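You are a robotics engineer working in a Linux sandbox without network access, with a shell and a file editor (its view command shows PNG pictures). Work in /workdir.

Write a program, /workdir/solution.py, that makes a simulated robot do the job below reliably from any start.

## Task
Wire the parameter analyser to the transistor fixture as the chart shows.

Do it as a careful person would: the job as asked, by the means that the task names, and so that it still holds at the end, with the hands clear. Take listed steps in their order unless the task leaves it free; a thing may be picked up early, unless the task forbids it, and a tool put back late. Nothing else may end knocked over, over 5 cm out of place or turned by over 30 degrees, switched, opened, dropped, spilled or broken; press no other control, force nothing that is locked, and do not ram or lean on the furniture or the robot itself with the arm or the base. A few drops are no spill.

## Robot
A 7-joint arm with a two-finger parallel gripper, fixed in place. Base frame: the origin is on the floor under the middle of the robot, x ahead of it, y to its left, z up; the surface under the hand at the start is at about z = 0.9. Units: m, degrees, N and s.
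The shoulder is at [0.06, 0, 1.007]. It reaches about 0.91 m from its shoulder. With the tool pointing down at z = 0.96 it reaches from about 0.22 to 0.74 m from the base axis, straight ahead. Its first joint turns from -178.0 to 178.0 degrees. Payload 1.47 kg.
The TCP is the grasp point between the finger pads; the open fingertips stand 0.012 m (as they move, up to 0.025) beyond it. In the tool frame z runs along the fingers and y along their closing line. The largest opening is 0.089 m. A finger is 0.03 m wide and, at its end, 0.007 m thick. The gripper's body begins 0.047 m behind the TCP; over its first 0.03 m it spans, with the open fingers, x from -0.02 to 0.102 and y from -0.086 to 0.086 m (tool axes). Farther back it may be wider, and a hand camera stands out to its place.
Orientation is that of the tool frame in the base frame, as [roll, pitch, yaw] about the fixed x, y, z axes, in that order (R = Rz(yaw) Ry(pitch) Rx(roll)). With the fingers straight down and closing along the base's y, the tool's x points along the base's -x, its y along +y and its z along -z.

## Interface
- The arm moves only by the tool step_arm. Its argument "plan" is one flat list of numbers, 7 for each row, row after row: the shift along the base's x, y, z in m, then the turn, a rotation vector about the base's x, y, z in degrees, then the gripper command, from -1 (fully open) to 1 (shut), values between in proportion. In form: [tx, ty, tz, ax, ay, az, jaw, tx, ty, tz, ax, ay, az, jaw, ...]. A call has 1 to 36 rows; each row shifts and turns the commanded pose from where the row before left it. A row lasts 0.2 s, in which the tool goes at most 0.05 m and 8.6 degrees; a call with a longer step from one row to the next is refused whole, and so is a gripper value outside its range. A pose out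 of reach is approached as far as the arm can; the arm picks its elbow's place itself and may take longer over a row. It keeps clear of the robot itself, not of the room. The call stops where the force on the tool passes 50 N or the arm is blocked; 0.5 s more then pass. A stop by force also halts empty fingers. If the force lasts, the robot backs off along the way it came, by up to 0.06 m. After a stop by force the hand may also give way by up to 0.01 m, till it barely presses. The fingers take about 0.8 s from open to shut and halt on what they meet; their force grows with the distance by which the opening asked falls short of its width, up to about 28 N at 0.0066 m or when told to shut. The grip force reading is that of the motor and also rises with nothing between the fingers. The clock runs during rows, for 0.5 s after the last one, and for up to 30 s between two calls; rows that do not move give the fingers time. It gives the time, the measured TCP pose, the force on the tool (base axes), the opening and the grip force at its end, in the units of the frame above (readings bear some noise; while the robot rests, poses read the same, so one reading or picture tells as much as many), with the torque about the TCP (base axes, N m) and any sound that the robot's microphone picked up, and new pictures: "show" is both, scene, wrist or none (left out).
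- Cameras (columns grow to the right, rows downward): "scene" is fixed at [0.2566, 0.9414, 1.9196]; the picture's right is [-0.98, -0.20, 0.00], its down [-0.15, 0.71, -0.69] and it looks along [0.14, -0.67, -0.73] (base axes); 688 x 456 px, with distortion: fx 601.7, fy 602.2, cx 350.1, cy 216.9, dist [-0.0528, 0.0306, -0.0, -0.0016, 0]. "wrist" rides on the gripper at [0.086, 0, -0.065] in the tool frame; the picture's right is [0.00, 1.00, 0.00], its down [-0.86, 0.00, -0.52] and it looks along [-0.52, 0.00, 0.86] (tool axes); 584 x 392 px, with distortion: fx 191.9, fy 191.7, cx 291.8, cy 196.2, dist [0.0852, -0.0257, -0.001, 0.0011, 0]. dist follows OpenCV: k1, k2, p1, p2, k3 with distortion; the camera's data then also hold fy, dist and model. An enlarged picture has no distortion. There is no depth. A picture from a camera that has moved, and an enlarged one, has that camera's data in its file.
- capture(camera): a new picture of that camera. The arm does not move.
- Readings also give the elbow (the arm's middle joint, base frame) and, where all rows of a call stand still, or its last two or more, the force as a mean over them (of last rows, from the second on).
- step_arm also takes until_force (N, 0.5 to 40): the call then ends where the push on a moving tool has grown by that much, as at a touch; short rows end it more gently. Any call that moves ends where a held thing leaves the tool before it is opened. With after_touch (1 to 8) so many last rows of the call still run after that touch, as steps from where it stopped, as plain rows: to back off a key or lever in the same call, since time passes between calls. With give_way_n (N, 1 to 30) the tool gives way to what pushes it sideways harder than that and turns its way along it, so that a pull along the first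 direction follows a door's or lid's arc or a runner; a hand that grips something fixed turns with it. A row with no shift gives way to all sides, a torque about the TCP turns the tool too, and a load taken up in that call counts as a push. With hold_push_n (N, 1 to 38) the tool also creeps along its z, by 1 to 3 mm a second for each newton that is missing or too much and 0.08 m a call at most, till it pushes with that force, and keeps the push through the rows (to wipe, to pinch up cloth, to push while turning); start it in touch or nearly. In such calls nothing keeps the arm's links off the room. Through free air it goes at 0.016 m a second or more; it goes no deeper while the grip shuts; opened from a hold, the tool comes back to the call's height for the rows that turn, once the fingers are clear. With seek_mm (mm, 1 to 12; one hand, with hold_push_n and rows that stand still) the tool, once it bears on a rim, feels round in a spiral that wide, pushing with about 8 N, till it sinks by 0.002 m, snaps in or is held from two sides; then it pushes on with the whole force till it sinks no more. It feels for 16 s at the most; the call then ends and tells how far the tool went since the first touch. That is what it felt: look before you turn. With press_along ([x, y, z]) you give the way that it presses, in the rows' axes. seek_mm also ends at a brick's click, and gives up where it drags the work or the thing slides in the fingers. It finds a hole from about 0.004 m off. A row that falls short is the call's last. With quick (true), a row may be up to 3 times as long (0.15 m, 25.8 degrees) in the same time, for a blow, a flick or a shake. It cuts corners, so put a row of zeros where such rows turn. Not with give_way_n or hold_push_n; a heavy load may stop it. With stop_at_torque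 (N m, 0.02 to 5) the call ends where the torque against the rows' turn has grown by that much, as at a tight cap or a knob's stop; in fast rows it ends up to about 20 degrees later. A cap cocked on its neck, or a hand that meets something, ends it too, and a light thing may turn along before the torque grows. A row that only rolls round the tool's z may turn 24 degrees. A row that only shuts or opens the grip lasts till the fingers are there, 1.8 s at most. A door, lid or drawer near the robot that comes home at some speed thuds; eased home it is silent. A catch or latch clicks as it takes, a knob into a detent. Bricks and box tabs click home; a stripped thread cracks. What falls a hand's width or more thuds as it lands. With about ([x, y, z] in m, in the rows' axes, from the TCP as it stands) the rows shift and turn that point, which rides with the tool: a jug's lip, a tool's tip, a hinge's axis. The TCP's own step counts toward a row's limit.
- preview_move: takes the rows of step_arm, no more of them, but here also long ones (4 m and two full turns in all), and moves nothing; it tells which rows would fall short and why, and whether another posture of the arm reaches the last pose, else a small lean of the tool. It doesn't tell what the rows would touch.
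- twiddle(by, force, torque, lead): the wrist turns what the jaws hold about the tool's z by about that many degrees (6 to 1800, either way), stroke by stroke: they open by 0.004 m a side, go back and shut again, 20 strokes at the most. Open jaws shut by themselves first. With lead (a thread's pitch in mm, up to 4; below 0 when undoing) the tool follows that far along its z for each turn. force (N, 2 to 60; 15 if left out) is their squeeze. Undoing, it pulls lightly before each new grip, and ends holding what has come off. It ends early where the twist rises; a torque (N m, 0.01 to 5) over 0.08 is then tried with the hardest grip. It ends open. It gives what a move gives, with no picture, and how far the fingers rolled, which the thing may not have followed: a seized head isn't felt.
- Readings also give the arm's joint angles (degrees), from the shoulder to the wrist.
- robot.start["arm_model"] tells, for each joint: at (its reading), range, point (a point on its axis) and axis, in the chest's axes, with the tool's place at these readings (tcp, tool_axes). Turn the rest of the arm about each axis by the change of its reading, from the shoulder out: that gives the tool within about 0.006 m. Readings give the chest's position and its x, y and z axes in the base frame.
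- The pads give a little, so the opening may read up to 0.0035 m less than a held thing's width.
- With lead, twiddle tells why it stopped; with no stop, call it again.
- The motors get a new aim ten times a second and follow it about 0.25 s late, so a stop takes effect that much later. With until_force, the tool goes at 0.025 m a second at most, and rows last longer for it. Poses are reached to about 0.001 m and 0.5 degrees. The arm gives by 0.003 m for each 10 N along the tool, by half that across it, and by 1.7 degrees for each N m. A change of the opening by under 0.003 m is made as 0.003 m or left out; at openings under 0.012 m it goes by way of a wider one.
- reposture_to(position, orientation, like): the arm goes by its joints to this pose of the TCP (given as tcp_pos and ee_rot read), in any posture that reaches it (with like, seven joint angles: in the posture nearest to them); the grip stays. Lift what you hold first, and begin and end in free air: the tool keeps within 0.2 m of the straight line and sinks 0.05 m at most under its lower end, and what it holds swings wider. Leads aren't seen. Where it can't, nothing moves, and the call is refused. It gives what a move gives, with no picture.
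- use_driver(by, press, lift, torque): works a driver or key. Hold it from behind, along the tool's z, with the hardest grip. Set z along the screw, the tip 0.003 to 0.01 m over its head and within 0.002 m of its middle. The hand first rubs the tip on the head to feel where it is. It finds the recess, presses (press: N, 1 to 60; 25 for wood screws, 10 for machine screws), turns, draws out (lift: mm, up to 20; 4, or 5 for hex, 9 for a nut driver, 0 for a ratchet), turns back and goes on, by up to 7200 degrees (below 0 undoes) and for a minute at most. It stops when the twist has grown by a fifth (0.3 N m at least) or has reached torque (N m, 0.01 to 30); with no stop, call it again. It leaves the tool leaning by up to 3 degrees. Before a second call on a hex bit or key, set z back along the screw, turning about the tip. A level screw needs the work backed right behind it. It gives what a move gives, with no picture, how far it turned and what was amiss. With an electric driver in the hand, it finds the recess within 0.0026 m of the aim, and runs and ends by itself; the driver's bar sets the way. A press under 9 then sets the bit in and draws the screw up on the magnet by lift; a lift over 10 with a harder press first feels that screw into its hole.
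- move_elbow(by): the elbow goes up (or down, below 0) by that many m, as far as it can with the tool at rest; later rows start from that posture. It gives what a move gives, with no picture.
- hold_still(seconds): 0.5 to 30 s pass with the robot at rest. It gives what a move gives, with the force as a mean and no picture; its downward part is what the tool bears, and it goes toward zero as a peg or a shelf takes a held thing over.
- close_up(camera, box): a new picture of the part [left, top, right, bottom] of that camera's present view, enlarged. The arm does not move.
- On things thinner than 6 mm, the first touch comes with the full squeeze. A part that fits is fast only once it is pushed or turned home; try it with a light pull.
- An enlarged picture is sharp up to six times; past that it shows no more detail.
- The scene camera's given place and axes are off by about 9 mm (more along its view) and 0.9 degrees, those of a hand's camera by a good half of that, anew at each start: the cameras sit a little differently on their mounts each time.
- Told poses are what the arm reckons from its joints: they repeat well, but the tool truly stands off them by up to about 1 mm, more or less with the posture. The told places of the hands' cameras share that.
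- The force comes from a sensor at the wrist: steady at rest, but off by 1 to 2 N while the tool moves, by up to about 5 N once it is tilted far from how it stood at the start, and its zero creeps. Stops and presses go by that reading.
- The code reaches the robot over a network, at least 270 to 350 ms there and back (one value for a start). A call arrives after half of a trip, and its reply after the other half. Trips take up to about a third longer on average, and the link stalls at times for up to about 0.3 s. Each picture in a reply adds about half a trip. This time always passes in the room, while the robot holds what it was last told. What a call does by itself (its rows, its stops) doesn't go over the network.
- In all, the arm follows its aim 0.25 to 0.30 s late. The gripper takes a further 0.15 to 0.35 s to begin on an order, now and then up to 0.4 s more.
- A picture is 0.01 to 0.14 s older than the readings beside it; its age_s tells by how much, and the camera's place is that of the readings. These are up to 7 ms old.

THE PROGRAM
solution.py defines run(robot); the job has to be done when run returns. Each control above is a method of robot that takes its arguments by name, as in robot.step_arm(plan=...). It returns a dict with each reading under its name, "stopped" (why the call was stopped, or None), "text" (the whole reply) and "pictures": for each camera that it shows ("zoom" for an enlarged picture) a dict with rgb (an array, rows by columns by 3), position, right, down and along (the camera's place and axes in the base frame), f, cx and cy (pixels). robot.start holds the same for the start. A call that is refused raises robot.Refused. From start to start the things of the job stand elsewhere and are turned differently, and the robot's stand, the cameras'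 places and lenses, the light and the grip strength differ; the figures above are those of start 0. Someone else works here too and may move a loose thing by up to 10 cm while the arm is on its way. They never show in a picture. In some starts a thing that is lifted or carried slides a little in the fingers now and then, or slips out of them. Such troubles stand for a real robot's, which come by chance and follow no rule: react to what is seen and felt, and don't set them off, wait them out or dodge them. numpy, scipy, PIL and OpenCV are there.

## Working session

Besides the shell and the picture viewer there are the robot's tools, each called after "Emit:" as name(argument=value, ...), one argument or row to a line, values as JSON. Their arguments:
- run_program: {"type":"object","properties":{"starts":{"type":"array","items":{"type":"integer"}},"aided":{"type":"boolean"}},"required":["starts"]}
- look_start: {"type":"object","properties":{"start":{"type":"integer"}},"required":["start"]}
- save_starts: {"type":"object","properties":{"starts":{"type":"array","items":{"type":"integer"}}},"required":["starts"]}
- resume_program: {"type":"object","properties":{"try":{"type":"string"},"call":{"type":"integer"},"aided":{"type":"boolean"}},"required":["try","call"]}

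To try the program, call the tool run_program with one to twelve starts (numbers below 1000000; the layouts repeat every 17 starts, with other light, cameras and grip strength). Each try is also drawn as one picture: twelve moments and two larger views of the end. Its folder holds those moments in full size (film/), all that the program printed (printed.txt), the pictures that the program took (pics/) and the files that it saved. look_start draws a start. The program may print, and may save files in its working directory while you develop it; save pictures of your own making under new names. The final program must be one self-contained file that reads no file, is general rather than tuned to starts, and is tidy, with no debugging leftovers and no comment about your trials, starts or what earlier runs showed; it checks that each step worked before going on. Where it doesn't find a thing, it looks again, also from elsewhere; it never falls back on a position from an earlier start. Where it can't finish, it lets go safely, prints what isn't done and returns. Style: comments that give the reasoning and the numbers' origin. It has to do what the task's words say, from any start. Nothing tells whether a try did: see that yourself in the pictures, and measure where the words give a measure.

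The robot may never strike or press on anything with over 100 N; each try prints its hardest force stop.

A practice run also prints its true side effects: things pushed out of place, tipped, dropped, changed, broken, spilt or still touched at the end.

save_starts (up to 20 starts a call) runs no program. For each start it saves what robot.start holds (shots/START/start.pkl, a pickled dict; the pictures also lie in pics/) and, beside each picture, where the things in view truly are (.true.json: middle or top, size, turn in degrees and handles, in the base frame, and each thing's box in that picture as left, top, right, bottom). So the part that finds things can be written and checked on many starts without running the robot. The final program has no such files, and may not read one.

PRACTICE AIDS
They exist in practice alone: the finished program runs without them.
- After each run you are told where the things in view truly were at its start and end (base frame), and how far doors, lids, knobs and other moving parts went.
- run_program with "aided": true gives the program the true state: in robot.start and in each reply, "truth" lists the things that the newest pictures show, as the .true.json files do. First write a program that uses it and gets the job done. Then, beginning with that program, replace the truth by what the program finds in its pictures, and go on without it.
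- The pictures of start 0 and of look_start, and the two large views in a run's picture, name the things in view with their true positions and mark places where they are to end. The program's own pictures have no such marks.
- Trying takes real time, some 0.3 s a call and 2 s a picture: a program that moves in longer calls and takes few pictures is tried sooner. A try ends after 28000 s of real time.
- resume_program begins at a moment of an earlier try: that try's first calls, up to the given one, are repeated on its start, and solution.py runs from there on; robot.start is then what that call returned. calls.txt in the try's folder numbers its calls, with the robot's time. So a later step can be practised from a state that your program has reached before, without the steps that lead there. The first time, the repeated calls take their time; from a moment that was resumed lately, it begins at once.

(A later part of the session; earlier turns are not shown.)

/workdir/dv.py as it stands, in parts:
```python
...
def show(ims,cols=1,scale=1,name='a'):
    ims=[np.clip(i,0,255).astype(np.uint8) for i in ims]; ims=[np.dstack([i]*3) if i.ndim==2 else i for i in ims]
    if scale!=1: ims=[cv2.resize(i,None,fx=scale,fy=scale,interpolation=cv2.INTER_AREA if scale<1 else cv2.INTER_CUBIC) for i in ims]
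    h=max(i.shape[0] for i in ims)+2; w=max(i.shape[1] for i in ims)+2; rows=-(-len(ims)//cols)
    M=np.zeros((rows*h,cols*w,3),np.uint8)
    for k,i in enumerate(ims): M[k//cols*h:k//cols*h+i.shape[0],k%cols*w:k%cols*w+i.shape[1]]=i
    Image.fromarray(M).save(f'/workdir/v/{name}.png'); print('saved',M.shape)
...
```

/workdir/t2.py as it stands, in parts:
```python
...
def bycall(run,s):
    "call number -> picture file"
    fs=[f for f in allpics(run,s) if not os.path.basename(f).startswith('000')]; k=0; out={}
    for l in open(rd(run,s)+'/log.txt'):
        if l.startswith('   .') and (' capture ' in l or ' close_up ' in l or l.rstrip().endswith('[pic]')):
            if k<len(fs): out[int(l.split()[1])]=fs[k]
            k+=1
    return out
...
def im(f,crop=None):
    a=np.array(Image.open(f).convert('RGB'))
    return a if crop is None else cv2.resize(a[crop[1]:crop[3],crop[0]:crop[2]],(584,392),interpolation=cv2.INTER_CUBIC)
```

```bash
cd /workdir && cat sm.py lg.py dv.py t2.py; ls runs | tail -15; python3 sm.py 033 34 38 44 48
```

```text
import sys,re,glob
run=int(sys.argv[1]); starts=sys.argv[2:] or sorted([d.split('start')[1] for d in glob.glob(f'/workdir/runs/{run:03d}_start*')],key=int)
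SH={'the fingers did not get hold of the lead':'nohold','the lead slipped out':'SLIP','the arm was stopped':'STOPPED'}
for s in starts:
    n=0; out=[]; cur=None
    for l in open(f'/workdir/runs/{run:03d}_start{s}/log.txt'):
        w=l.split()
        if not w: continue
        if w[0]=='.': 
            n=int(w[1])
            if 'pop' in l: out.append(f'POP@{n}')
            if 'thud' in l: out.append(f'THUD@{n}')
            continue
        if w[0]=='=====':
            key=(w[1][:3]+w[2][0].upper()+w[3]) if w[1]!='slide' else 'slide'
            out.append(f'| {key}@{n}' if key!=cur else f',{n}'); cur=key
        elif w[0]=='TROUBLE':
            t=' '.join(w[1:]); out.append(SH.get(t,t.replace('the plug did not go into the ','').replace('analyser: ','').replace('fixture: ','')[:30]))
        elif w[0]=='relocate': out.append('reloc')
        elif w[0]=='swept': out.append('W')
        elif w[0]=='caught': out.append('CAUGHT')
        elif w[0]=='cord': out.append('cord')
        elif w[0]=='push' and w[1]!='seated': out.append(w[1][0])
        elif w[0]=='measured': 
            v=re.findall(r'-?\d+\.\d*',l); out.append(f'M{w[1][0]}({float(v[0]):.3f},{float(v[1]):.3f},{float(v[3]):.0f})')
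        elif w[0]=='stands' and out and out[-1]!='INSPECT': out.append('INSPECT'); cur=None
    t=' '.join(out).replace(' ,',',')
    t=re.sub(r'(\| \w+@\d+ )+(?=\||INSPECT)',lambda m:'|'+'.'*m.group(0).count('|')+' ',t)
    print(s,':',t[:int(1500)],'\n')
import sys,re
run,s=int(sys.argv[1]),sys.argv[2]
a=int(sys.argv[3]) if len(sys.argv)>3 else 0; b=int(sys.argv[4]) if len(sys.argv)>4 else 10**9
skip=sys.argv[5].split(',') if len(sys.argv)>5 else []
n=0; last=None; rep=[]
for l in open(f'/workdir/runs/{run:03d}_start{s}/log.txt'):
    l=l.rstrip().replace('np.float64','').replace('array','')
    if l.startswith('   .'):
        n=int(l.split()[1])
        if 'calls' in skip and a<=n<=b: print(l[:170])
        continue
    if a<=n<=b and l.split()[0] not in skip and l.split()[0] not in ('strain','mount'):
        print(n,re.sub(r'(\d\.\d{3})\d+',r'\1',re.sub(r' +',' ',l))[:260])
import json, glob, os, sys, pickle, numpy as np, cv2
from PIL import Image
src=''.join(open(f).read() for f in sorted(glob.glob('/workdir/src/[a-z]_*.py')))
def log(*a): pass
exec(compile(src,'sol','exec'))
np.set_printoptions(precision=4, suppress=True, linewidth=200)
def rundir(run): return glob.glob(f'/workdir/runs/{int(run):03d}_*')[0]
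def loadpic(f):
    d=json.load(open(f[:-4]+'.json')); d={k:(np.array(v) if isinstance(v,list) else v) for k,v in d.items()}
    d['rgb']=np.array(Image.open(f).convert('RGB')); return d
def pics(run,pat='*'): return sorted(glob.glob(rundir(run)+f'/pics/{pat}.png'),key=lambda f:int(os.path.basename(f).split('_')[0]))
def pic(run,n): return loadpic([f for f in pics(run,f'{n:03d}_*') if 'scene' not in f or n>0][0])
def show(ims,cols=1,scale=1,name='a'):
    ims=[np.clip(i,0,255).astype(np.uint8) for i in ims]; ims=[np.dstack([i]*3) if i.ndim==2 else i for i in ims]
    if scale!=1: ims=[cv2.resize(i,None,fx=scale,fy=scale,interpolation=cv2.INTER_AREA if scale<1 else cv2.INTER_CUBIC) for i in ims]
    h=max(i.shape[0] for i in ims)+2; w=max(i.shape[1] for i in ims)+2; rows=-(-len(ims)//cols)
    M=np.zeros((rows*h,cols*w,3),np.uint8)
    for k,i in enumerate(ims): M[k//cols*h:k//cols*h+i.shape[0],k%cols*w:k%cols*w+i.shape[1]]=i
    Image.fromarray(M).save(f'/workdir/v/{name}.png'); print('saved',M.shape)
import re,ast
def survey012(s):
    d=glob.glob(f'/workdir/runs/012_start{s}')[0]; t=open(d+'/printed.txt').read()
    mount=np.array(ast.literal_eval(re.search(r'mount (\[.*\])',t).group(1))); b=ast.literal_eval(re.search(r'boxes (\[\[.*\]\])',t).group(1))
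    boxes=[Box('analyser',.07,b[0]),Box('fixture',.055,b[1])]
    fs=sorted(glob.glob(d+'/pics/*.png'))
    return mount,boxes,[View(loadpic(f),mount) for f in fs[2:]]
def truth(s):
    out={}
    for cam in ('scene','wrist'):
        for t in json.load(open(f'/workdir/shots/{s}/pics/000_{cam}.true.json'))['things']:
            if 'plug' in t['name']: out[(t['name'].split()[0],tuple(t['centre']))]=(t['name'].split()[0],np.array(t['centre']),t['yaw']+90)
    return list(out.values())
def rd(run,s): return f'/workdir/runs/{run:03d}_start{s}'
def allpics(run,s): return sorted(glob.glob(rd(run,s)+'/pics/*.png'),key=lambda f:(int(os.path.basename(f).split('_')[0]),f))
def index(run,s):
    "per-plug sections of log.txt: (title, lines, picture files)"
    fs=[f for f in allpics(run,s) if not os.path.basename(f).startswith('000')]
    calls=[l.split() for l in open(rd(run,s)+'/calls.txt')]; T={int(c[0]):float(c[1]) for c in calls if c and c[0].isdigit()}
    secs=[['survey',[],[]]]; k=0
    for l in open(rd(run,s)+'/log.txt'):
        if l.startswith('====='): secs.append([l.strip()[6:],[],[]])
        secs[-1][1].append(l.rstrip().replace('np.float64','').replace('array',''))
        if l.startswith('   .') and (' capture ' in l or ' close_up ' in l or l.rstrip().endswith('[pic]')) and k<len(fs): secs[-1][2].append(fs[k]); k+=1
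    return secs
def getmount(run,s):
    t=open(rd(run,s)+'/log.txt').read(); return np.array(ast.literal_eval(re.search(r'mount (\[.*\])',t).group(1)))
from dv import *
def after(run,s,key):
    fs=[f for f in allpics(run,s) if not os.path.basename(f).startswith('000')]; k=0; out=[]
    for l in open(rd(run,s)+'/log.txt'):
        if l.startswith('   .') and (' capture ' in l or ' close_up ' in l or l.rstrip().endswith('[pic]')): k+=1
        if l.startswith(key): out.append(fs[k-1])
    return out
if __name__=='__main__':
    fs=after(27,0,'in front')+after(27,11,'in front')+after(28,0,'in front')[:1]+after(28,11,'in front')[:1]+after(28,10,'in front')[:1]+after(28,14,'in front')[-1:]
    print(fs); show([np.array(Image.open(f).convert('RGB')) for f in fs],2,1.3)

def bycall(run,s):
    "call number -> picture file"
    fs=[f for f in allpics(run,s) if not os.path.basename(f).startswith('000')]; k=0; out={}
    for l in open(rd(run,s)+'/log.txt'):
        if l.startswith('   .') and (' capture ' in l or ' close_up ' in l or l.rstrip().endswith('[pic]')):
            if k<len(fs): out[int(l.split()[1])]=fs[k]
            k+=1
    return out
def between(run,s,a,b): return [f for n,f in bycall(run,s).items() if a<=n<=b]
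def im(f,crop=None):
    a=np.array(Image.open(f).convert('RGB'))
    return a if crop is None else cv2.resize(a[crop[1]:crop[3],crop[0]:crop[2]],(584,392),interpolation=cv2.INTER_CUBIC)
032_start30
032_start31
032_start32
033_start34
033_start35
033_start36
033_start37
033_start38
033_start39
033_start40
033_start41
033_start42
033_start44
033_start47
033_start48
34 : |. | bluF3@28 Mf(0.644,-0.221,7) the fixture did not tip | slide@87 Mf(0.666,-0.230,15),111 Mf(0.609,-0.210,10),138 Mf(0.639,-0.210,13) |. | yelA4@200 reloc CAUGHT CAUGHT,219 reloc CAUGHT CAUGHT,238 reloc CAUGHT CAUGHT,257 reloc cord CAUGHT CAUGHT,281 reloc cord CAUGHT CAUGHT,305 reloc cord CAUGHT CAUGHT,329 reloc CAUGHT CAUGHT,348 reloc CAUGHT CAUGHT | yelF5@367 CAUGHT THUD@383 SLIP,385 Ma(0.619,0.127,2) reloc there is no room to pinch the ,403 reloc there is no room to pinch the ,417 reloc there is no room to pinch the ,431 reloc CAUGHT CAUGHT,450 reloc CAUGHT CAUGHT,469 reloc cord CAUGHT CAUGHT,493 reloc there is no room to pinch the  | whiA6@507 reloc,524 |. | oraF0@584 W W s |.. | greF1@699 W W |. | blaF6@766 W W | redF2@805 W W |. INSPECT 

38 : | yelA4@33 reloc CAUGHT CAUGHT,52 reloc CAUGHT CAUGHT,71 reloc CAUGHT CAUGHT,90 reloc there is no room to pinch the ,104 reloc CAUGHT CAUGHT,127 reloc CAUGHT CAUGHT,150 reloc there is no room to pinch the ,168 reloc CAUGHT CAUGHT | yelF5@191 CAUGHT THUD@211 SLIP,213 Ma(0.673,0.228,1) reloc there is no room to pinch the ,231 reloc there is no room to pinch the ,245 reloc there is no room to pinch the ,259 reloc there is no room to pinch the ,277 reloc there is no room to pinch the ,295 reloc there is no room to pinch the ,313 reloc there is no room to pinch the  | whiA6@331 reloc there is no room to pinch the ,345 reloc there is no room to pinch the ,359 reloc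 there is no room to pinch the ,373 reloc,390 reloc,407 |...... | redA0@635 s | blaA5@686 W W |.. | bluA2@787 W W INSPECT | blaF6@845 cord 

44 : |. | bluF3@28 Mf(0.683,-0.177,4) the fixture did not tip | slide@97 Mf(0.596,-0.195,1) Mf(0.596,-0.196,1),137 Mf(0.628,-0.198,3) | bluA2@165 s | yelA4@213 reloc CAUGHT CAUGHT,232 reloc,249 reloc CAUGHT,284 reloc CAUGHT,319 CAUGHT the lead is caught,356 reloc CAUGHT,391 reloc there is no room to pinch the ,422 reloc CAUGHT | yelF5@457 s | whiA6@521 W W |. | oraF0@595 W W s |. | greF1@681 reloc cord,703 reloc,720 W W | greA3@760 reloc,777 reloc,794 | blaA5@826 reloc SLIP,841 reloc cord 

48 : |. | bluF3@28 Mf(0.722,-0.144,7) Mf(0.722,-0.144,7) | slide@98 Mf(0.725,-0.147,9) Mf(0.725,-0.147,9) the fixture is stuck,137 Mf(0.650,-0.141,2) Mf(0.650,-0.141,2),170 Mf(0.680,-0.144,5) Mf(0.680,-0.144,5) |. | yelA4@235 reloc CAUGHT CAUGHT,254 reloc CAUGHT,272 reloc CAUGHT CAUGHT,295 reloc CAUGHT,317 reloc CAUGHT,343 reloc there is no room to pinch the ,361 reloc CAUGHT,383 reloc CAUGHT | yelF5@405 reloc CAUGHT,451 reloc,496 reloc there is no room to pinch the ,538 |. | whiF4@628 W W |.. | greA3@729 W W s | greF1@788 W W s | blaA5@846 reloc 
```

```bash
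cd /workdir && python3 lg.py 33 38 30 130 "calls" | cut -c1-200 | head -150
```

```text
   . 30 step 66.3 [0.3795, 0.0057, 1.2605] F [-0.1, 0.3, -0.2] w 0.0117 q [0, -45, 0, 116, 0, 77, 0]
   . 31 capture wrist
   . 32 close_up wrist
   . 33 close_up wrist
33 ===== yellow analyser 4
   . 34 repo 74.6 [0.3808, 0.0059, 1.2609] F [0.1, 0.1, 0.1] w 0.0117 q [0, -45, 0, 116, 0, 77, 0]
   . 35 step 75.6 [0.3795, 0.0056, 1.2605] F [0.0, 0.1, 0.1] w 0.0117 q [0, -45, 0, 116, 0, 77, 0]
   . 36 capture wrist
   . 37 close_up wrist
   . 38 close_up wrist
38 rough [(([ 0.570, -0.175, 0.907]), (-94.6), 0.83), (([0.632, 0.488, 0.907]), (82.4), 0.83), (([ 0.608, -0.442, 0.907]), (29.4), 0.64), (([ 0.580, -0.598, 0.907]), (-93.6), 0.6)]
   . 39 repo 80.9 [0.4148, -0.0329, 1.2609] F [-0.3, 0.4, -0.2] w 0.0117 q [0, -12, -22, 84, 27, 112, -94]
   . 40 step 85.5 [0.625, 0.4361, 1.0201] F [-0.2, 0.3, 0.1] w 0.0117 q [26, 34, 7, 70, 23, 57, -59]
   . 41 close_up wrist
41 close [(([0.631, 0.484, 0.909]), (83.9), 0.94)]
41 others [('orange', ([0.573, 0.477, 0.909]), (85.4), 0.66)]
41 relocate to [0.535 0.484 0.901] swing 0.0 failures 0
41 take [0.631 0.484 0.901] az 74 tilt 30 roll 0 open 0.026 crowding 16.7
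   . 42 step 90.9 [0.6292, 0.4751, 0.9519] F [-0.2, 0.2, 0.0] w 0.0257 q [31, 39, 5, 72, 20, 45, -49]
   . 43 step 93.9 [0.629, 0.476, 0.9299] F [-0.3, 0.5, 0.3] w 0.0257 q [31, 40, 6, 74, 20, 42, -50] stopped in row 10: the force on the tool changed by as much
43 landed 0.3
   . 44 step 94.9 [0.629, 0.4759, 0.9342] F [-0.2, 0.2, -0.4] w 0.0257 q [31, 40, 6, 74, 20, 43, -50]
   . 45 step 96.3 [0.629, 0.4757, 0.9339] F [0.1, 0.1, 0.1] w 0.0133 q [31, 40, 6, 74, 20, 43, -50]  [pic]
45 width 0.013
   . 46 step 98.9 [0.6049, 0.4704, 0.9407] F [1.0, -1.4, -0.5] w 0.0133 q [31, 35, 6, 82, 20, 40, -50] stopped in row 4: the force on the tool changed by as much a
46 caught [ 1. -1.4 -0.5] [0.604 0.470 0.940]
   . 47 step 99.9 [0.6139, 0.4733, 0.9404] F [0.4, -0.8, -0.4] w 0.0133 q [31, 37, 6, 78, 20, 41, -50]
   . 48 step 101.7 [0.6016, 0.4691, 0.9433] F [1.3, -1.6, -0.9] w 0.0133 q [32, 34, 6, 83, 20, 40, -49] stopped in row 2: the force on the tool changed by as much a
48 caught [ 1.3 -1.6 -0.9] [0.601 0.469 0.943]
   . 49 step 102.7 [0.6104, 0.4722, 0.9433] F [0.7, -1.4, -0.5] w 0.0133 q [32, 36, 6, 79, 19, 41, -49]
   . 50 step 104.6 [0.6107, 0.473, 0.9341] F [0.1, -0.1, 0.4] w 0.0129 q [31, 36, 7, 80, 19, 40, -50] stopped in row 5: the force on the tool changed by as much a
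   . 51 step 106.0 [0.6107, 0.473, 0.934] F [0.0, 0.5, -0.3] w 0.0242 q [31, 36, 7, 80, 19, 40, -50]
   . 52 step 108.1 [0.6112, 0.4731, 1.1404] F [0.3, 0.6, -0.4] w 0.0242 q [32, 41, 6, 39, 13, 75, -38]
52 ===== yellow analyser 4
   . 53 repo 110.8 [0.3798, 0.0054, 1.2606] F [-0.1, 0.1, -0.3] w 0.0242 q [1, -45, 0, 116, 0, 77, 0]
   . 54 step 112.3 [0.3801, 0.007, 1.2609] F [0.2, 0.2, -0.1] w 0.0121 q [1, -45, 0, 117, 0, 77, 0]
   . 55 capture wrist
   . 56 close_up wrist
   . 57 close_up wrist
57 rough [(([0.614, 0.485, 0.907]), (79.4), 0.86), (([ 0.570, -0.175, 0.907]), (-96.1), 0.82), (([ 0.609, -0.443, 0.907]), (29.4), 0.65), (([0.616, 0.393, 0.907]), (-79.1), 0.61)]
   . 58 repo 117.6 [0.4125, -0.0322, 1.2613] F [-0.2, 0.5, -0.5] w 0.0121 q [0, -14, -21, 87, 27, 109, -91]
   . 59 step 122.2 [0.6061, 0.433, 1.0186] F [-0.2, 0.4, -0.1] w 0.0121 q [25, 28, 10, 79, 22, 51, -57]
   . 60 close_up wrist
60 close [(([0.614, 0.481, 0.909]), (80.9), 0.94)]
60 others [('orange', ([0.573, 0.477, 0.909]), (84.9), 0.64)]
60 relocate to [0.535 0.481 0.901] swing 0.0 failures 0
60 take [0.614 0.481 0.901] az 81 tilt 30 roll 0 open 0.022 crowding 20.6
   . 61 step 127.3 [0.6132, 0.4719, 0.9502] F [-0.1, 0.5, 0.0] w 0.0218 q [28, 38, 10, 74, 19, 47, -56]
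   . 62 step 129.9 [0.6141, 0.4717, 0.93] F [-0.2, 0.5, 0.5] w 0.0218 q [27, 39, 11, 76, 20, 45, -57] stopped in row 9: the force on the tool changed by as much a
62 landed 0.4
   . 63 step 130.9 [0.6138, 0.4714, 0.9342] F [-0.3, 0.5, -0.4] w 0.0218 q [27, 39, 11, 76, 20, 45, -57]
   . 64 step 132.6 [0.6137, 0.4714, 0.9339] F [-0.3, 0.6, -0.4] w 0.0133 q [27, 39, 11, 76, 20, 45, -57]  [pic]
64 width 0.013
   . 65 step 134.6 [0.6034, 0.4695, 0.9386] F [1.3, -2.7, -0.6] w 0.0133 q [28, 36, 11, 79, 19, 44, -57] stopped in row 3: the force on the tool changed by as much a
65 caught [ 1.3 -2.7 -0.6] [0.603 0.469 0.938]
   . 66 step 135.6 [0.6123, 0.4726, 0.9379] F [0.8, -2.7, -0.5] w 0.0133 q [28, 38, 10, 76, 19, 45, -56]
   . 67 step 137.5 [0.5986, 0.4672, 0.941] F [1.1, -1.7, -0.8] w 0.0133 q [28, 35, 11, 81, 19, 43, -56] stopped in row 2: the force on the tool changed by as much a
67 caught [ 1.1 -1.7 -0.8] [0.598 0.467 0.941 ]
   . 68 step 138.5 [0.6075, 0.4705, 0.9411] F [0.5, -1.6, -0.6] w 0.0133 q [28, 37, 10, 77, 18, 45, -56]
   . 69 step 140.2 [0.6071, 0.4708, 0.934] F [0.2, -0.6, 0.0] w 0.0133 q [28, 37, 11, 78, 19, 44, -56] stopped in row 4: the force on the tool changed by as much a
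   . 70 step 141.6 [0.608, 0.4717, 0.9341] F [-0.1, 0.2, -0.4] w 0.0242 q [28, 38, 11, 78, 19, 44, -56]
   . 71 step 143.6 [0.6079, 0.4711, 1.1404] F [0.3, 0.6, -0.9] w 0.0242 q [31, 47, 10, 28, 12, 82, -43]
71 ===== yellow analyser 4
   . 72 repo 146.4 [0.3802, 0.0057, 1.26] F [0.1, 0.4, -0.3] w 0.0242 q [0, -45, 0, 117, 0, 77, 0]
   . 73 step 147.9 [0.3804, 0.0062, 1.2615] F [0.0, 0.4, -0.4] w 0.0121 q [0, -45, 0, 116, 0, 77, 0]
   . 74 capture wrist
   . 75 close_up wrist
   . 76 close_up wrist
76 rough [(([0.610, 0.485, 0.907]), (82.4), 0.87), (([ 0.570, -0.175, 0.907]), (-96.1), 0.84), (([0.605, 0.462, 0.907]), (-110.6), 0.68), (([ 0.610, -0.443, 0.907]), (29.4), 0.65)]
   . 77 repo 153.3 [0.4153, -0.0326, 1.261] F [-0.1, 0.7, -0.3] w 0.0121 q [1, -12, -22, 85, 27, 111, -93]
   . 78 step 157.0 [0.603, 0.4333, 1.0172] F [-0.3, 0.4, -1.4] w 0.0121 q [25, 29, 8, 78, 24, 54, -61]
   . 79 close_up wrist
79 close [(([0.609, 0.480, 0.909]), (83.9), 0.94)]
79 others [('orange', ([0.573, 0.477, 0.909]), (85.4), 0.7)]
79 relocate to [0.536 0.479 0.901] swing 0.0 failures 1
79 take [0.609 0.480 0.901] az 84 tilt 30 roll 0 open 0.022 crowding 19.7
   . 80 step 161.4 [0.609, 0.4707, 0.9515] F [0.0, 0.4, -0.4] w 0.0218 q [28, 38, 9, 74, 22, 48, -61]
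   . 81 step 164.2 [0.6089, 0.4715, 0.93] F [-0.1, 0.7, 0.4] w 0.0218 q [28, 39, 10, 76, 22, 46, -62] stopped in row 10: the force on the tool changed by as much
81 landed 0.4
   . 82 step 165.2 [0.6088, 0.4717, 0.9345] F [-0.1, 0.5, -0.4] w 0.0218 q [28, 39, 10, 76, 22, 46, -61]
   . 83 step 166.8 [0.6086, 0.4718, 0.9341] F [0.1, 0.7, -0.1] w 0.0133 q [28, 39, 10, 76, 22, 46, -61]  [pic]
83 width 0.013
   . 84 step 168.9 [0.597, 0.4677, 0.9394] F [0.5, -1.3, -0.6] w 0.0133 q [28, 36, 10, 80, 22, 45, -61] stopped in row 3: the force on the tool changed by as much a
84 caught [ 0.5 -1.3 -0.6] [0.597 0.467 0.939]
   . 85 step 169.9 [0.6059, 0.4709, 0.9395] F [-0.2, -0.5, -0.6] w 0.0133 q [28, 38, 10, 76, 21, 47, -61]
   . 86 step 171.7 [0.5952, 0.4665, 0.943] F [1.3, -1.5, -0.8] w 0.0133 q [28, 35, 10, 80, 21, 45, -61] stopped in row 2: the force on the tool changed by as much a
86 caught [ 1.3 -1.5 -0.8] [0.595 0.466 0.943 ]
   . 87 step 172.7 [0.6037, 0.4702, 0.9429] F [0.9, -1.3, -1.2] w 0.0133 q [28, 37, 10, 77, 21, 46, -60]
   . 88 step 174.5 [0.6032, 0.4707, 0.9342] F [0.1, -0.6, 0.1] w 0.0133 q [28, 37, 10, 78, 21, 45, -61] stopped in row 5: the force on the tool changed by as much a
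   . 89 step 175.9 [0.6033, 0.4707, 0.9341] F [-0.1, 0.4, -0.4] w 0.0242 q [28, 37, 10, 78, 21, 45, -61]
   . 90 step 177.9 [0.6036, 0.4706, 1.1401] F [0.1, 0.6, -1.1] w 0.0242 q [30, 46, 9, 29, 14, 83, -46]
90 ===== yellow analyser 4
   . 91 repo 180.7 [0.3797, 0.0057, 1.2607] F [0.0, 0.3, -0.4] w 0.0242 q [0, -45, 0, 117, 0, 77, 0]
   . 92 step 182.2 [0.3809, 0.0063, 1.2606] F [-0.2, 0.5, -0.3] w 0.0121 q [0, -45, 0, 116, 0, 77, 0]
   . 93 capture wrist
   . 94 close_up wrist
   . 95 close_up wrist
95 rough [(([ 0.570, -0.175, 0.907]), (-96.1), 0.84), (([0.606, 0.484, 0.907]), (83.9), 0.83), (([ 0.610, -0.442, 0.907]), (30.9), 0.65), (([0.616, 0.392 , 0.907]), (-73.6), 0.62)]
   . 96 repo 187.5 [0.4157, -0.0332, 1.2612] F [-0.1, 0.5, -0.5] w 0.0121 q [1, -11, -23, 83, 27, 113, -95]
   . 97 step 191.9 [0.6003, 0.4324, 1.0194] F [-0.4, 0.6, -0.1] w 0.0121 q [26, 29, 8, 78, 24, 55, -62]
   . 98 close_up wrist
98 close [(([0.605, 0.480, 0.909]), (86.9), 0.91)]
98 others [('orange', ([0.573, 0.477, 0.909]), (83.9), 0.9)]
98 relocate to [0.536 0.479 0.901] swing 0.0 failures 2
   . 99 step 196.3 [0.6011, 0.4322, 1.1418] F [0.4, 0.5, -0.5] w 0.0121 q [26, 33, 8, 52, 20, 75, -52]
   . 100 repo 199.7 [0.3801, 0.0059, 1.2612] F [0.1, 0.3, -0.5] w 0.0121 q [1, -45, 0, 116, 0, 77, 0]
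   . 101 repo 201.0 [0.3807, 0.0064, 1.2612] F [0.0, 0.7, -0.4] w 0.0121 q [17, -46, -7, 116, -10, 78, 9]
   . 102 step 205.4 [0.5525, 0.4586, 1.052] F [-0.2, 0.4, -0.5] w 0.0121 q [28, 25, 28, 80, -41, 61, 66]
   . 103 close_up wrist
103 TROUBLE there is no room to pinch the yellow cord
   . 104 step 207.4 [0.5528, 0.4594, 1.1412] F [0.4, 0.2, -0.6] w 0.0121 q [32, 27, 28, 63, -39, 75, 59]
104 ===== yellow analyser 4
   . 105 repo 210.7 [0.38, 0.0062, 1.2606] F [0.2, 0.5, -0.3] w 0.0121 q [0, -45, 0, 116, 0, 77, 0]
   . 106 step 211.7 [0.38, 0.0063, 1.2606] F [0.0, 0.6, -0.5] w 0.0121 q [0, -45, 0, 116, 0, 77, 0]
   . 107 capture wrist
   . 108 close_up wrist
   . 109 close_up wrist
109 rough [(([0.606, 0.484, 0.907]), (83.9), 0.83), (([ 0.570, -0.175, 0.907]), (-96.1), 0.82), (([ 0.609, -0.443, 0.907]), (30.9), 0.66), (([0.616, 0.391, 0.907]), (-73.6), 0.61)]
   . 110 repo 215.6 [0.3801, 0.0062, 1.2606] F [0.1, 0.4, -0.4] w 0.0121 q [18, -46, -7, 116, -10, 78, 9]
   . 111 step 219.1 [0.5657, 0.391, 1.0183] F [-0.4, 0.1, -1.1] w 0.0121 q [22, 17, 24, 97, -37, 49, 63]
   . 112 close_up wrist
112 close []
   . 113 step 221.6 [0.5651, 0.391, 1.1417] F [-0.2, 0.5, -0.3] w 0.0121 q [23, 16, 25, 79, -31, 66, 54]
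   . 114 repo 225.5 [0.4164, -0.0327, 1.2611] F [-0.3, 0.4, -0.6] w 0.0121 q [2, -11, -23, 83, 27, 112, -95]
   . 115 step 229.9 [0.6003, 0.4325, 1.0188] F [-0.1, 0.8, -0.7] w 0.0121 q [26, 29, 7, 78, 24, 55, -62]
   . 116 close_up wrist
116 close [(([0.605, 0.48 , 0.909]), (86.9), 0.91)]
116 others [('orange', ([0.573, 0.477, 0.909]), (83.9), 0.71)]
116 relocate to [0.536 0.479 0.901] swing 0.0 failures 3
116 take [0.605 0.48 0.901] az 87 tilt 30 roll 0 open 0.019 crowding 13.3
   . 117 step 234.6 [0.6048, 0.4712, 0.952] F [0.0, 0.5, -0.3] w 0.0187 q [28, 38, 8, 73, 22, 51, -63]
   . 118 step 237.6 [0.6049, 0.4706, 0.9299] F [-0.3, 0.6, 0.5] w 0.0187 q [28, 39, 9, 75, 22, 48, -64] stopped in row 10: the force on the tool changed by as much
118 landed 0.3
   . 119 step 239.3 [0.6044, 0.4719, 0.9328] F [0.0, 0.4, -0.5] w 0.0187 q [28, 39, 9, 75, 22, 49, -64]
   . 120 step 240.9 [0.6044, 0.4717, 0.9341] F [0.0, 0.4, -0.3] w 0.0133 q [28, 39, 9, 75, 22, 49, -64]  [pic]
120 width 0.013
   . 121 step 243.0 [0.5947, 0.4677, 0.9395] F [0.9, -0.9, -1.0] w 0.0133 q [28, 36, 10, 79, 23, 47, -64] stopped in row 3: the force on the tool changed by as much a
121 caught [ 0.9 -0.9 -1. ] [0.594 0.467 0.939]
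   . 122 step 244.0 [0.6036, 0.4712, 0.9394] F [0.2, -0.3, -0.8] w 0.0133 q [28, 38, 9, 75, 22, 48, -64]
   . 123 step 245.7 [0.5946, 0.4676, 0.9419] F [0.8, -1.7, -0.8] w 0.0133 q [28, 36, 10, 79, 22, 47, -64] stopped in row 2: the force on the tool changed by as much a
123 caught [ 0.8 -1.7 -0.8] [0.594 0.467 0.941]
   . 124 step 246.7 [0.6038, 0.471, 0.942] F [0.0, -0.4, -0.8] w 0.0133 q [28, 38, 9, 75, 22, 48, -63]
   . 125 step 248.3 [0.6033, 0.4715, 0.9339] F [-0.3, 0.3, 0.0] w 0.0133 q [28, 38, 10, 76, 22, 47, -64] stopped in row 4: the force on the tool changed by as much a
   . 126 step 249.9 [0.6033, 0.4715, 0.9339] F [0.0, 0.6, -0.3] w 0.0242 q [28, 38, 10, 76, 22, 47, -64]
   . 127 step 252.7 [0.6023, 0.4703, 1.1402] F [-0.1, 0.2, -0.1] w 0.0242 q [26, 51, 32, 22, -5, 86, -44]
127 ===== yellow analyser 4
   . 128 repo 255.6 [0.3797, 0.0055, 1.2613] F [0.0, 0.6, -0.2] w 0.0242 q [0, -45, 0, 117, 0, 77, 0]
   . 129 step 257.1 [0.3808, 0.0069, 1.2595] F [-0.2, 0.3, -0.1] w 0.0121 q [0, -45, 0, 117, 0, 77, 0]
   . 130 capture wrist
```

```bash
cd /workdir && python3 -c "
from t2 import *
b=bycall(33,38)
ks=[k for k in b if 33<=k<=72]
print(ks)
show([im(b[k]) for k in ks[:12]],3,0.9)
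"
```

```text
[33, 36, 37, 38, 41, 45, 55, 56, 57, 60, 64]
saved (1420, 1584, 3)
```

View /workdir/v/a.png

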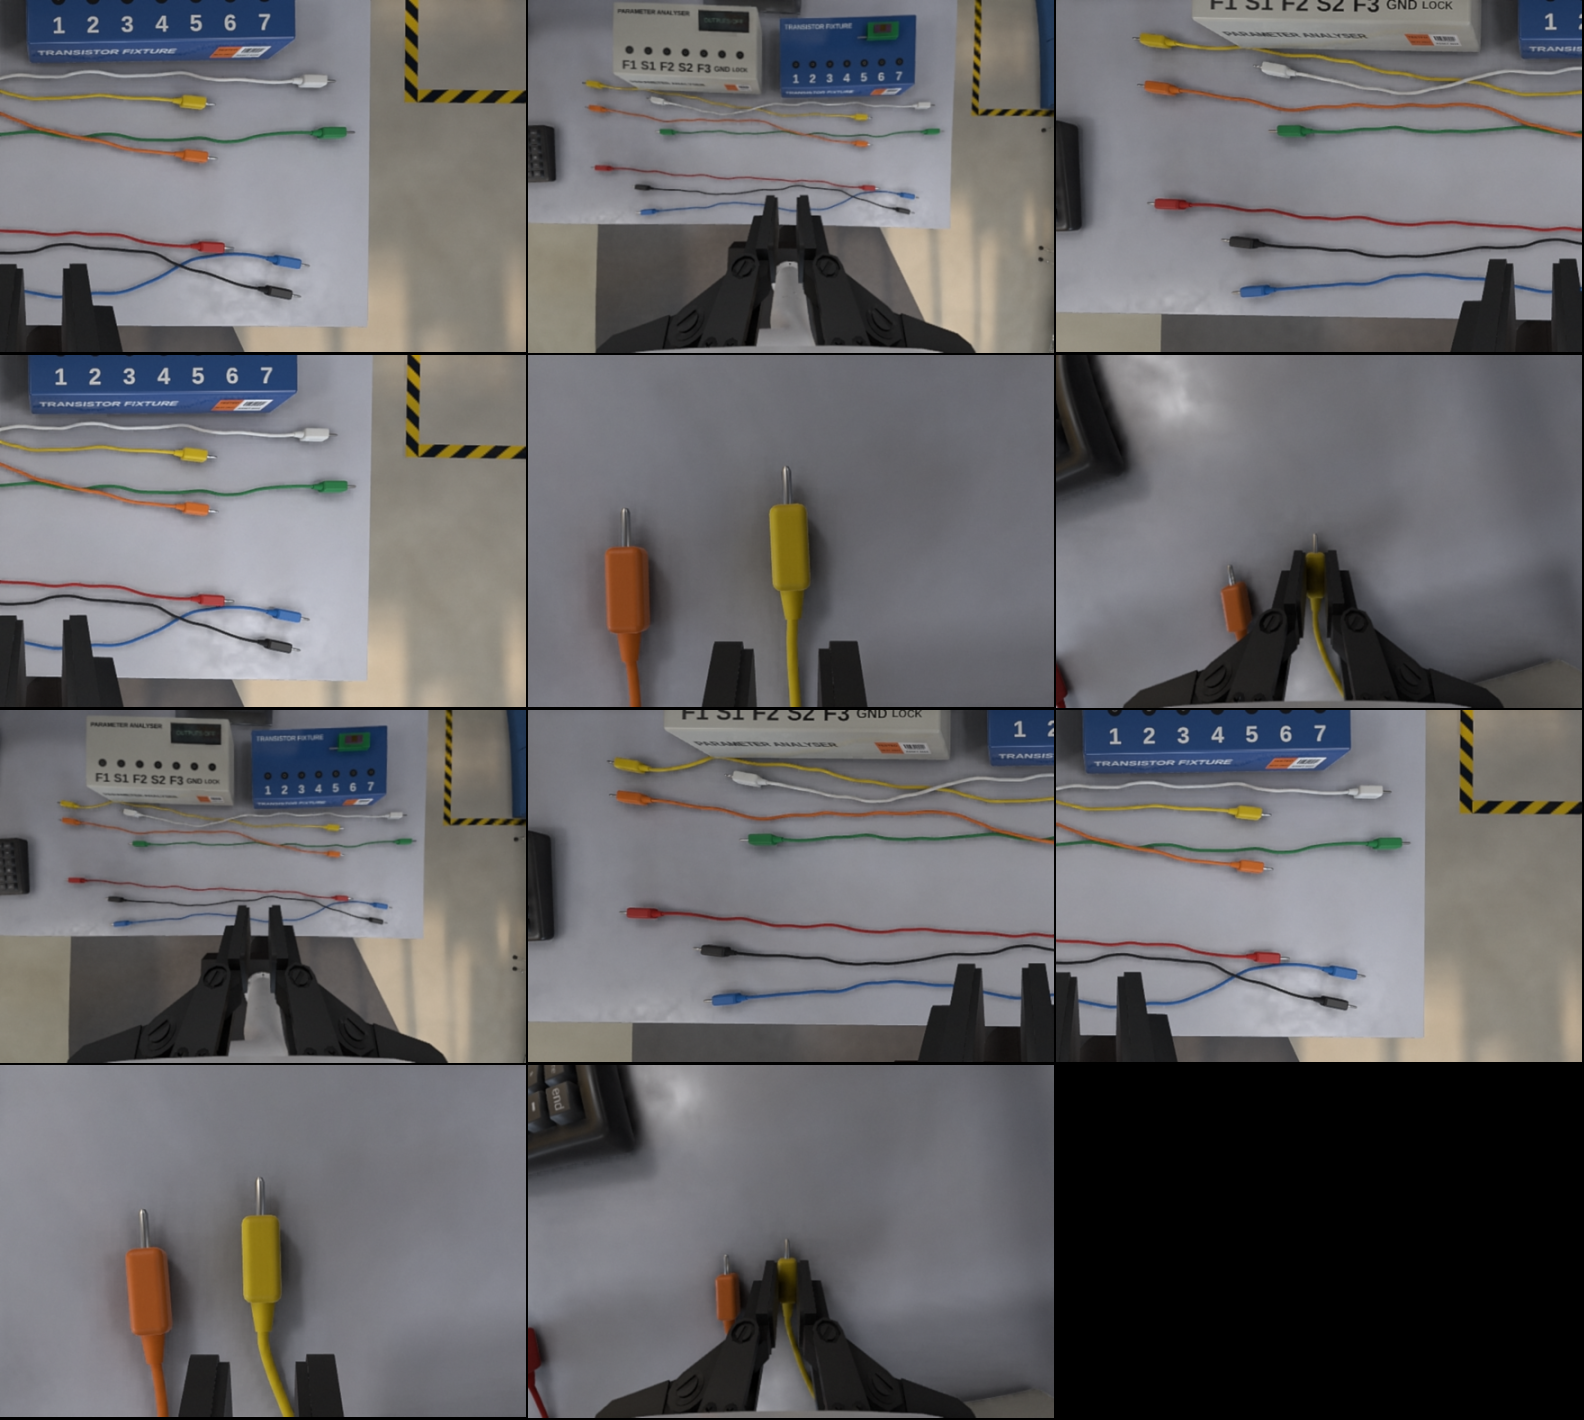

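```bash
cd /workdir && python3 lg.py 33 44 210 460 "stands,rough,others,landed,width" | cut -c1-170 | head -70; python3 -c "
from t2 import *
L=[]
for s,k0,k1 in ((34,200,220),(44,213,232),(48,235,254)):
    b=bycall(33,s)
    for k in (k0,k1):
        ks=[q for q in b if q>k][:3]
        L+=[im(b[ks[1]])]
b=bycall(33,44); ks=[q for q in b if q>422][:3]; L+=[im(b[ks[1]])]
b=bycall(33,48); ks=[q for q in b if q>383][:3]; L+=[im(b[ks[1]])]
show(L,2,1.3)
"
```

```text
211 push seated 0.1:3(1) 0.2:7(2) 0.3:9(4) 0.4:12(2) 0.3:14(1) R 0.9:14(2) 1.4:16(1) 3.6:16(1)
213 ===== yellow analyser 4
221 close [(([0.541, 0.244, 0.908]), (98.4), 0.97)]
221 relocate to [0.440 0.288 0.900] swing 0.0 failures 0
221 take [0.541 0.244 0.900] az 288 tilt 50 roll 0 open 0.026 crowding 1.7
226 caught [ 1.7 -3.8 -0.5] [0.518 0.258 0.942]
228 caught [ 1.5 -4.1 -0.7] [0.522 0.260 0.942]
232 ===== yellow analyser 4
240 close [(([ 0.576, -0.396, 0.908]), (-61.6), 0.97)]
240 relocate to [ 0.496 -0.398 0.900] swing -13.499 failures 0
240 take [ 0.576 -0.396 0.900] az -62 tilt 15 roll 0 open 0.022 crowding 18.3
249 ===== yellow analyser 4
257 close []
261 close []
265 close []
274 close [(([0.533, 0.242, 0.908]), (104.4), 0.95)]
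274 relocate to [0.485 0.267 0.900] swing 0.0 failures 1
274 take [0.533 0.242 0.900] az 294 tilt 30 roll 0 open 0.026 crowding 0.8
280 caught [ 1.8 -3. -0.6] [0.510 0.246 0.948]
284 ===== yellow analyser 4
292 close []
296 close []
300 close []
309 close [(([0.518, 0.237, 0.908]), (109.9), 0.97)]
309 relocate to [0.479 0.226 0.900] swing -4.999 failures 0
309 take [0.518 0.237 0.900] az 300 tilt 30 roll 0 open 0.026 crowding 0.0
315 caught [ 2.1 -2.8 -0.8] [0.484 0.233 0.955]
319 ===== yellow analyser 4
327 close []
331 close []
335 close []
344 close [(([0.497, 0.229, 0.908]), (114.4), 0.97)]
344 take [0.497 0.229 0.900] az 94 tilt 50 roll 0 open 0.027 crowding 1.4
348 tip [12.718 0. 49.641]
349 caught [ 1.8 -1.8 -1.3] [0.501 0.207 0.963]
355 TROUBLE the plug did not go into the analyser: the lead is caught
356 ===== yellow analyser 4
364 close []
368 close []
372 close []
381 close [(([0.496, 0.228, 0.908]), (108.4), 0.97)]
381 relocate to [0.439 0.286 0.900] swing -3.499 failures 1
381 take [0.496 0.228 0.900] az 108 tilt 30 roll 0 open 0.022 crowding 0.0
387 caught [ 2.2 -2.2 -0.7] [0.497 0.219 0.948]
391 ===== yellow analyser 4
399 close []
403 close []
407 close []
416 close [(([0.496, 0.229 , 0.908]), (109.9), 0.96)]
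416 relocate to [0.439 0.286 0.900] swing -4.999 failures 2
421 TROUBLE there is no room to pinch the yellow cord
422 ===== yellow analyser 4
430 close []
434 close []
438 close []
447 close [(([0.496, 0.228, 0.908]), (109.9), 0.96)]
447 relocate to [0.439 0.291 0.900] swing -4.999 failures 3
447 take [0.496 0.228 0.900] az 110 tilt 30 roll 0 open 0.022 crowding 0.0
453 caught [ 1.5 -1.8 -0.4] [0.498 0.220 0.949]
457 ===== yellow fixture 5
saved (2040, 1522, 3)
```

View /workdir/v/a.png

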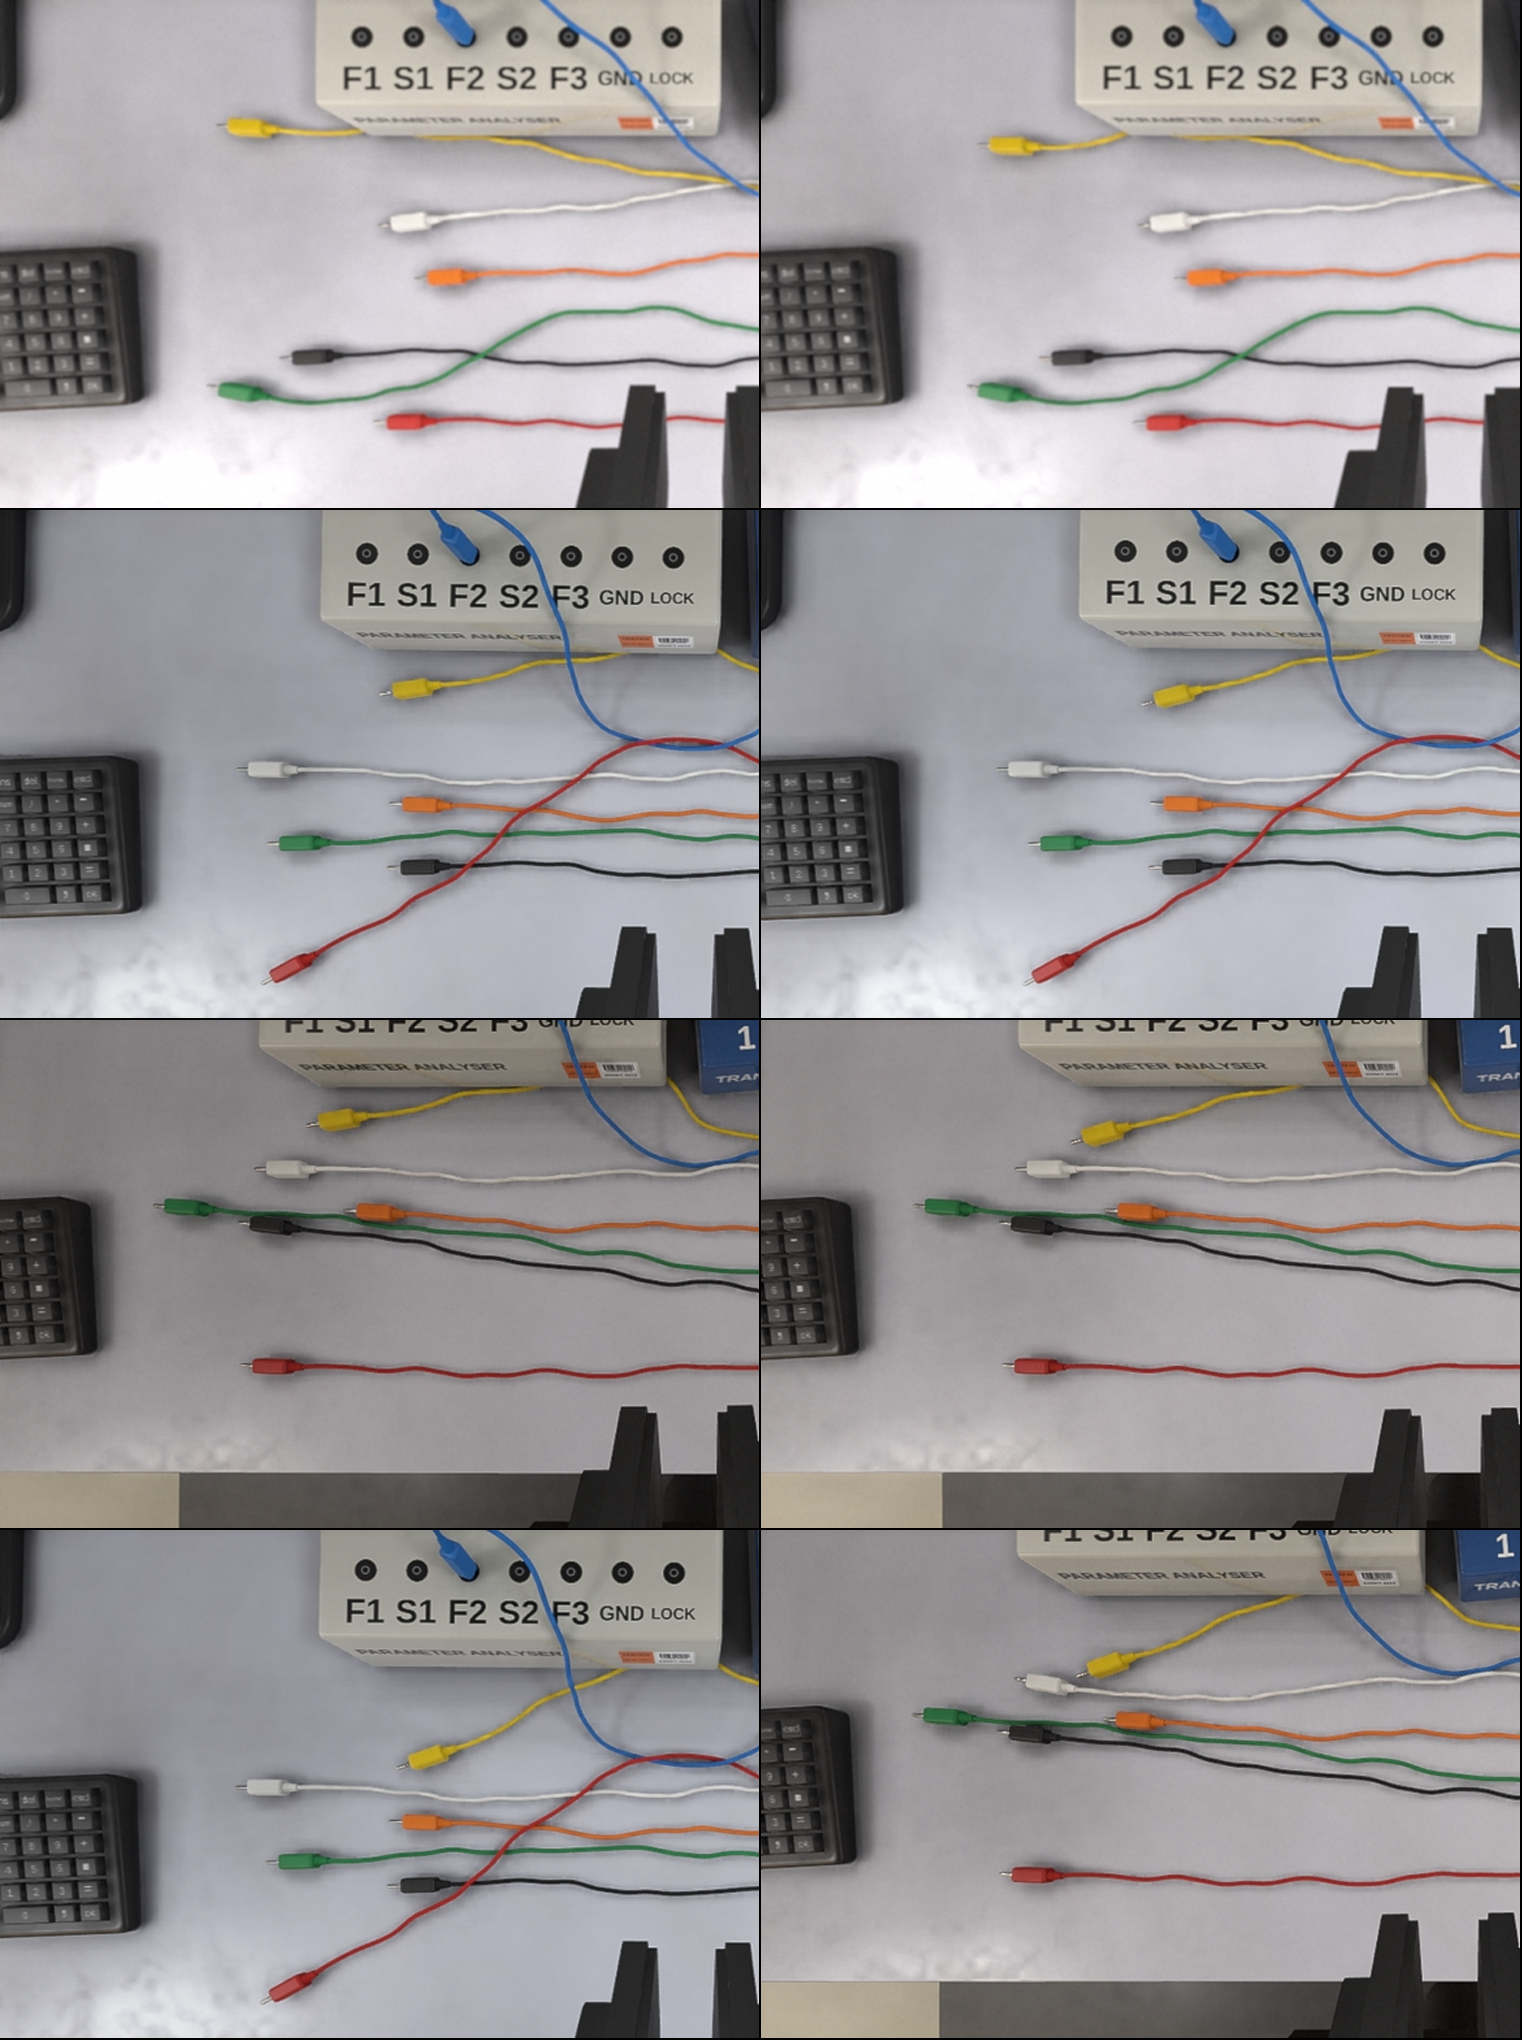

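```bash
cd /workdir && python3 sm.py 033 35 36 37 39 40 41 42 47
```

```text
35 : | oraF0@33 reloc,50 reloc,67 | oraA1@96 s |... | whiF4@240 s |.. | greA3@354 s | greF1@403 reloc,420 | redF2@453 W W |.. | bluF3@552 W W s INSPECT 

36 : | yelA4@33 reloc,50 |. | whiA6@152 reloc,169 | whiF4@199 reloc,216 |... | blaF6@339 reloc,356 reloc,373 reloc,390 reloc cord,412 s | greA3@459 s | greF1@507 CAUGHT the lead is caught,528 reloc,545 | redF2@578 W W | redA0@618 m | bluF3@656 W W | bluA2@696 W W s INSPECT 

37 : | yelA4@33 reloc,50 reloc,67 s | yelF5@117 s | oraF0@167 reloc,184 |. | whiA6@249 s |. | greF1@328 W W |. | blaA5@401 s | blaF6@448 reloc,465 reloc,482 reloc,499 reloc,516 reloc,533 reloc,550 reloc,567 reloc cord |.. | bluA2@653 W W | bluF3@694 W W s INSPECT | blaF6@767 reloc,784 reloc,801 reloc,818 reloc,835 

39 : | whiA6@34 reloc,51 |.. | yelF5@160 Ma(0.625,0.179,-0) m m m m m m m missed,253 Ma(0.626,0.179,-0) reloc,291 Ma(0.626,0.179,-0) | greF1@344 W W m m m m m m m missed,417 reloc,434 W W | greA3@472 reloc cord,494 | blaA5@525 reloc,542 reloc,559 reloc,576 reloc cord,598 W W s | blaF6@656 reloc nohold,670 reloc cord,692 reloc,709 W W m m m m m m m missed,792 nohold,806 Ma(0.626,0.179,-0) reloc 

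40 : | yelA4@35 reloc,52 |. | whiA6@166 s | whiF4@216 W W | oraF0@255 W W | oraA1@292 reloc,309 s | greF1@359 W s | greA3@411 reloc,428 W W | blaA5@467 reloc,484 reloc,501 reloc,518 reloc,535 reloc,552 reloc cord,574 W W s | blaF6@633 Ma(0.351,0.604,45) Ma(0.351,0.604,45) there is no room to pinch the ,690 Ma(0.351,0.604,45) Ma(0.351,0.604,45) Ma(0.351,0.603,45) there is no room to pinch the ,750 Ma(0.351,0.604,45) Ma(0.351,0.604,45) Ma(0.351,0.604,45) there is no room to pinch the ,811 Ma(0.351,0.604,45) Ma(0.351,0.604,45) 

41 : | yelA4@33 reloc nohold,43 reloc,60 |....... | redF2@325 W W |. | blaA5@397 reloc,414 reloc,431 reloc,448 reloc,465 reloc,482 reloc cord,504 | blaF6@533 there is no room to pinch the ,570 reloc nohold,604 Ma(0.675,0.229,-0) reloc nohold,638 Ma(0.675,0.230,-0) reloc cord,687 | bluF3@720 W W |. INSPECT 

42 : | yelA4@33 reloc,50 reloc,67 | yelF5@108 Ma(0.676,0.230,-0) |.. | greA3@232 s | greF1@282 W W | oraF0@321 W W |. | redA0@394 s | redF2@445 W W | bluF3@484 W W |.. | blaF6@589 reloc,606 W W INSPECT 

47 : | yelA4@33 reloc,50 reloc,67 | yelF5@98 m m m m m m m missed,177 reloc,215 |.. | blaA5@343 s |..... | redF2@542 W W m m m m m m m missed,612 reloc,629 W W |. | bluF3@697 W W |. INSPECT 
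```

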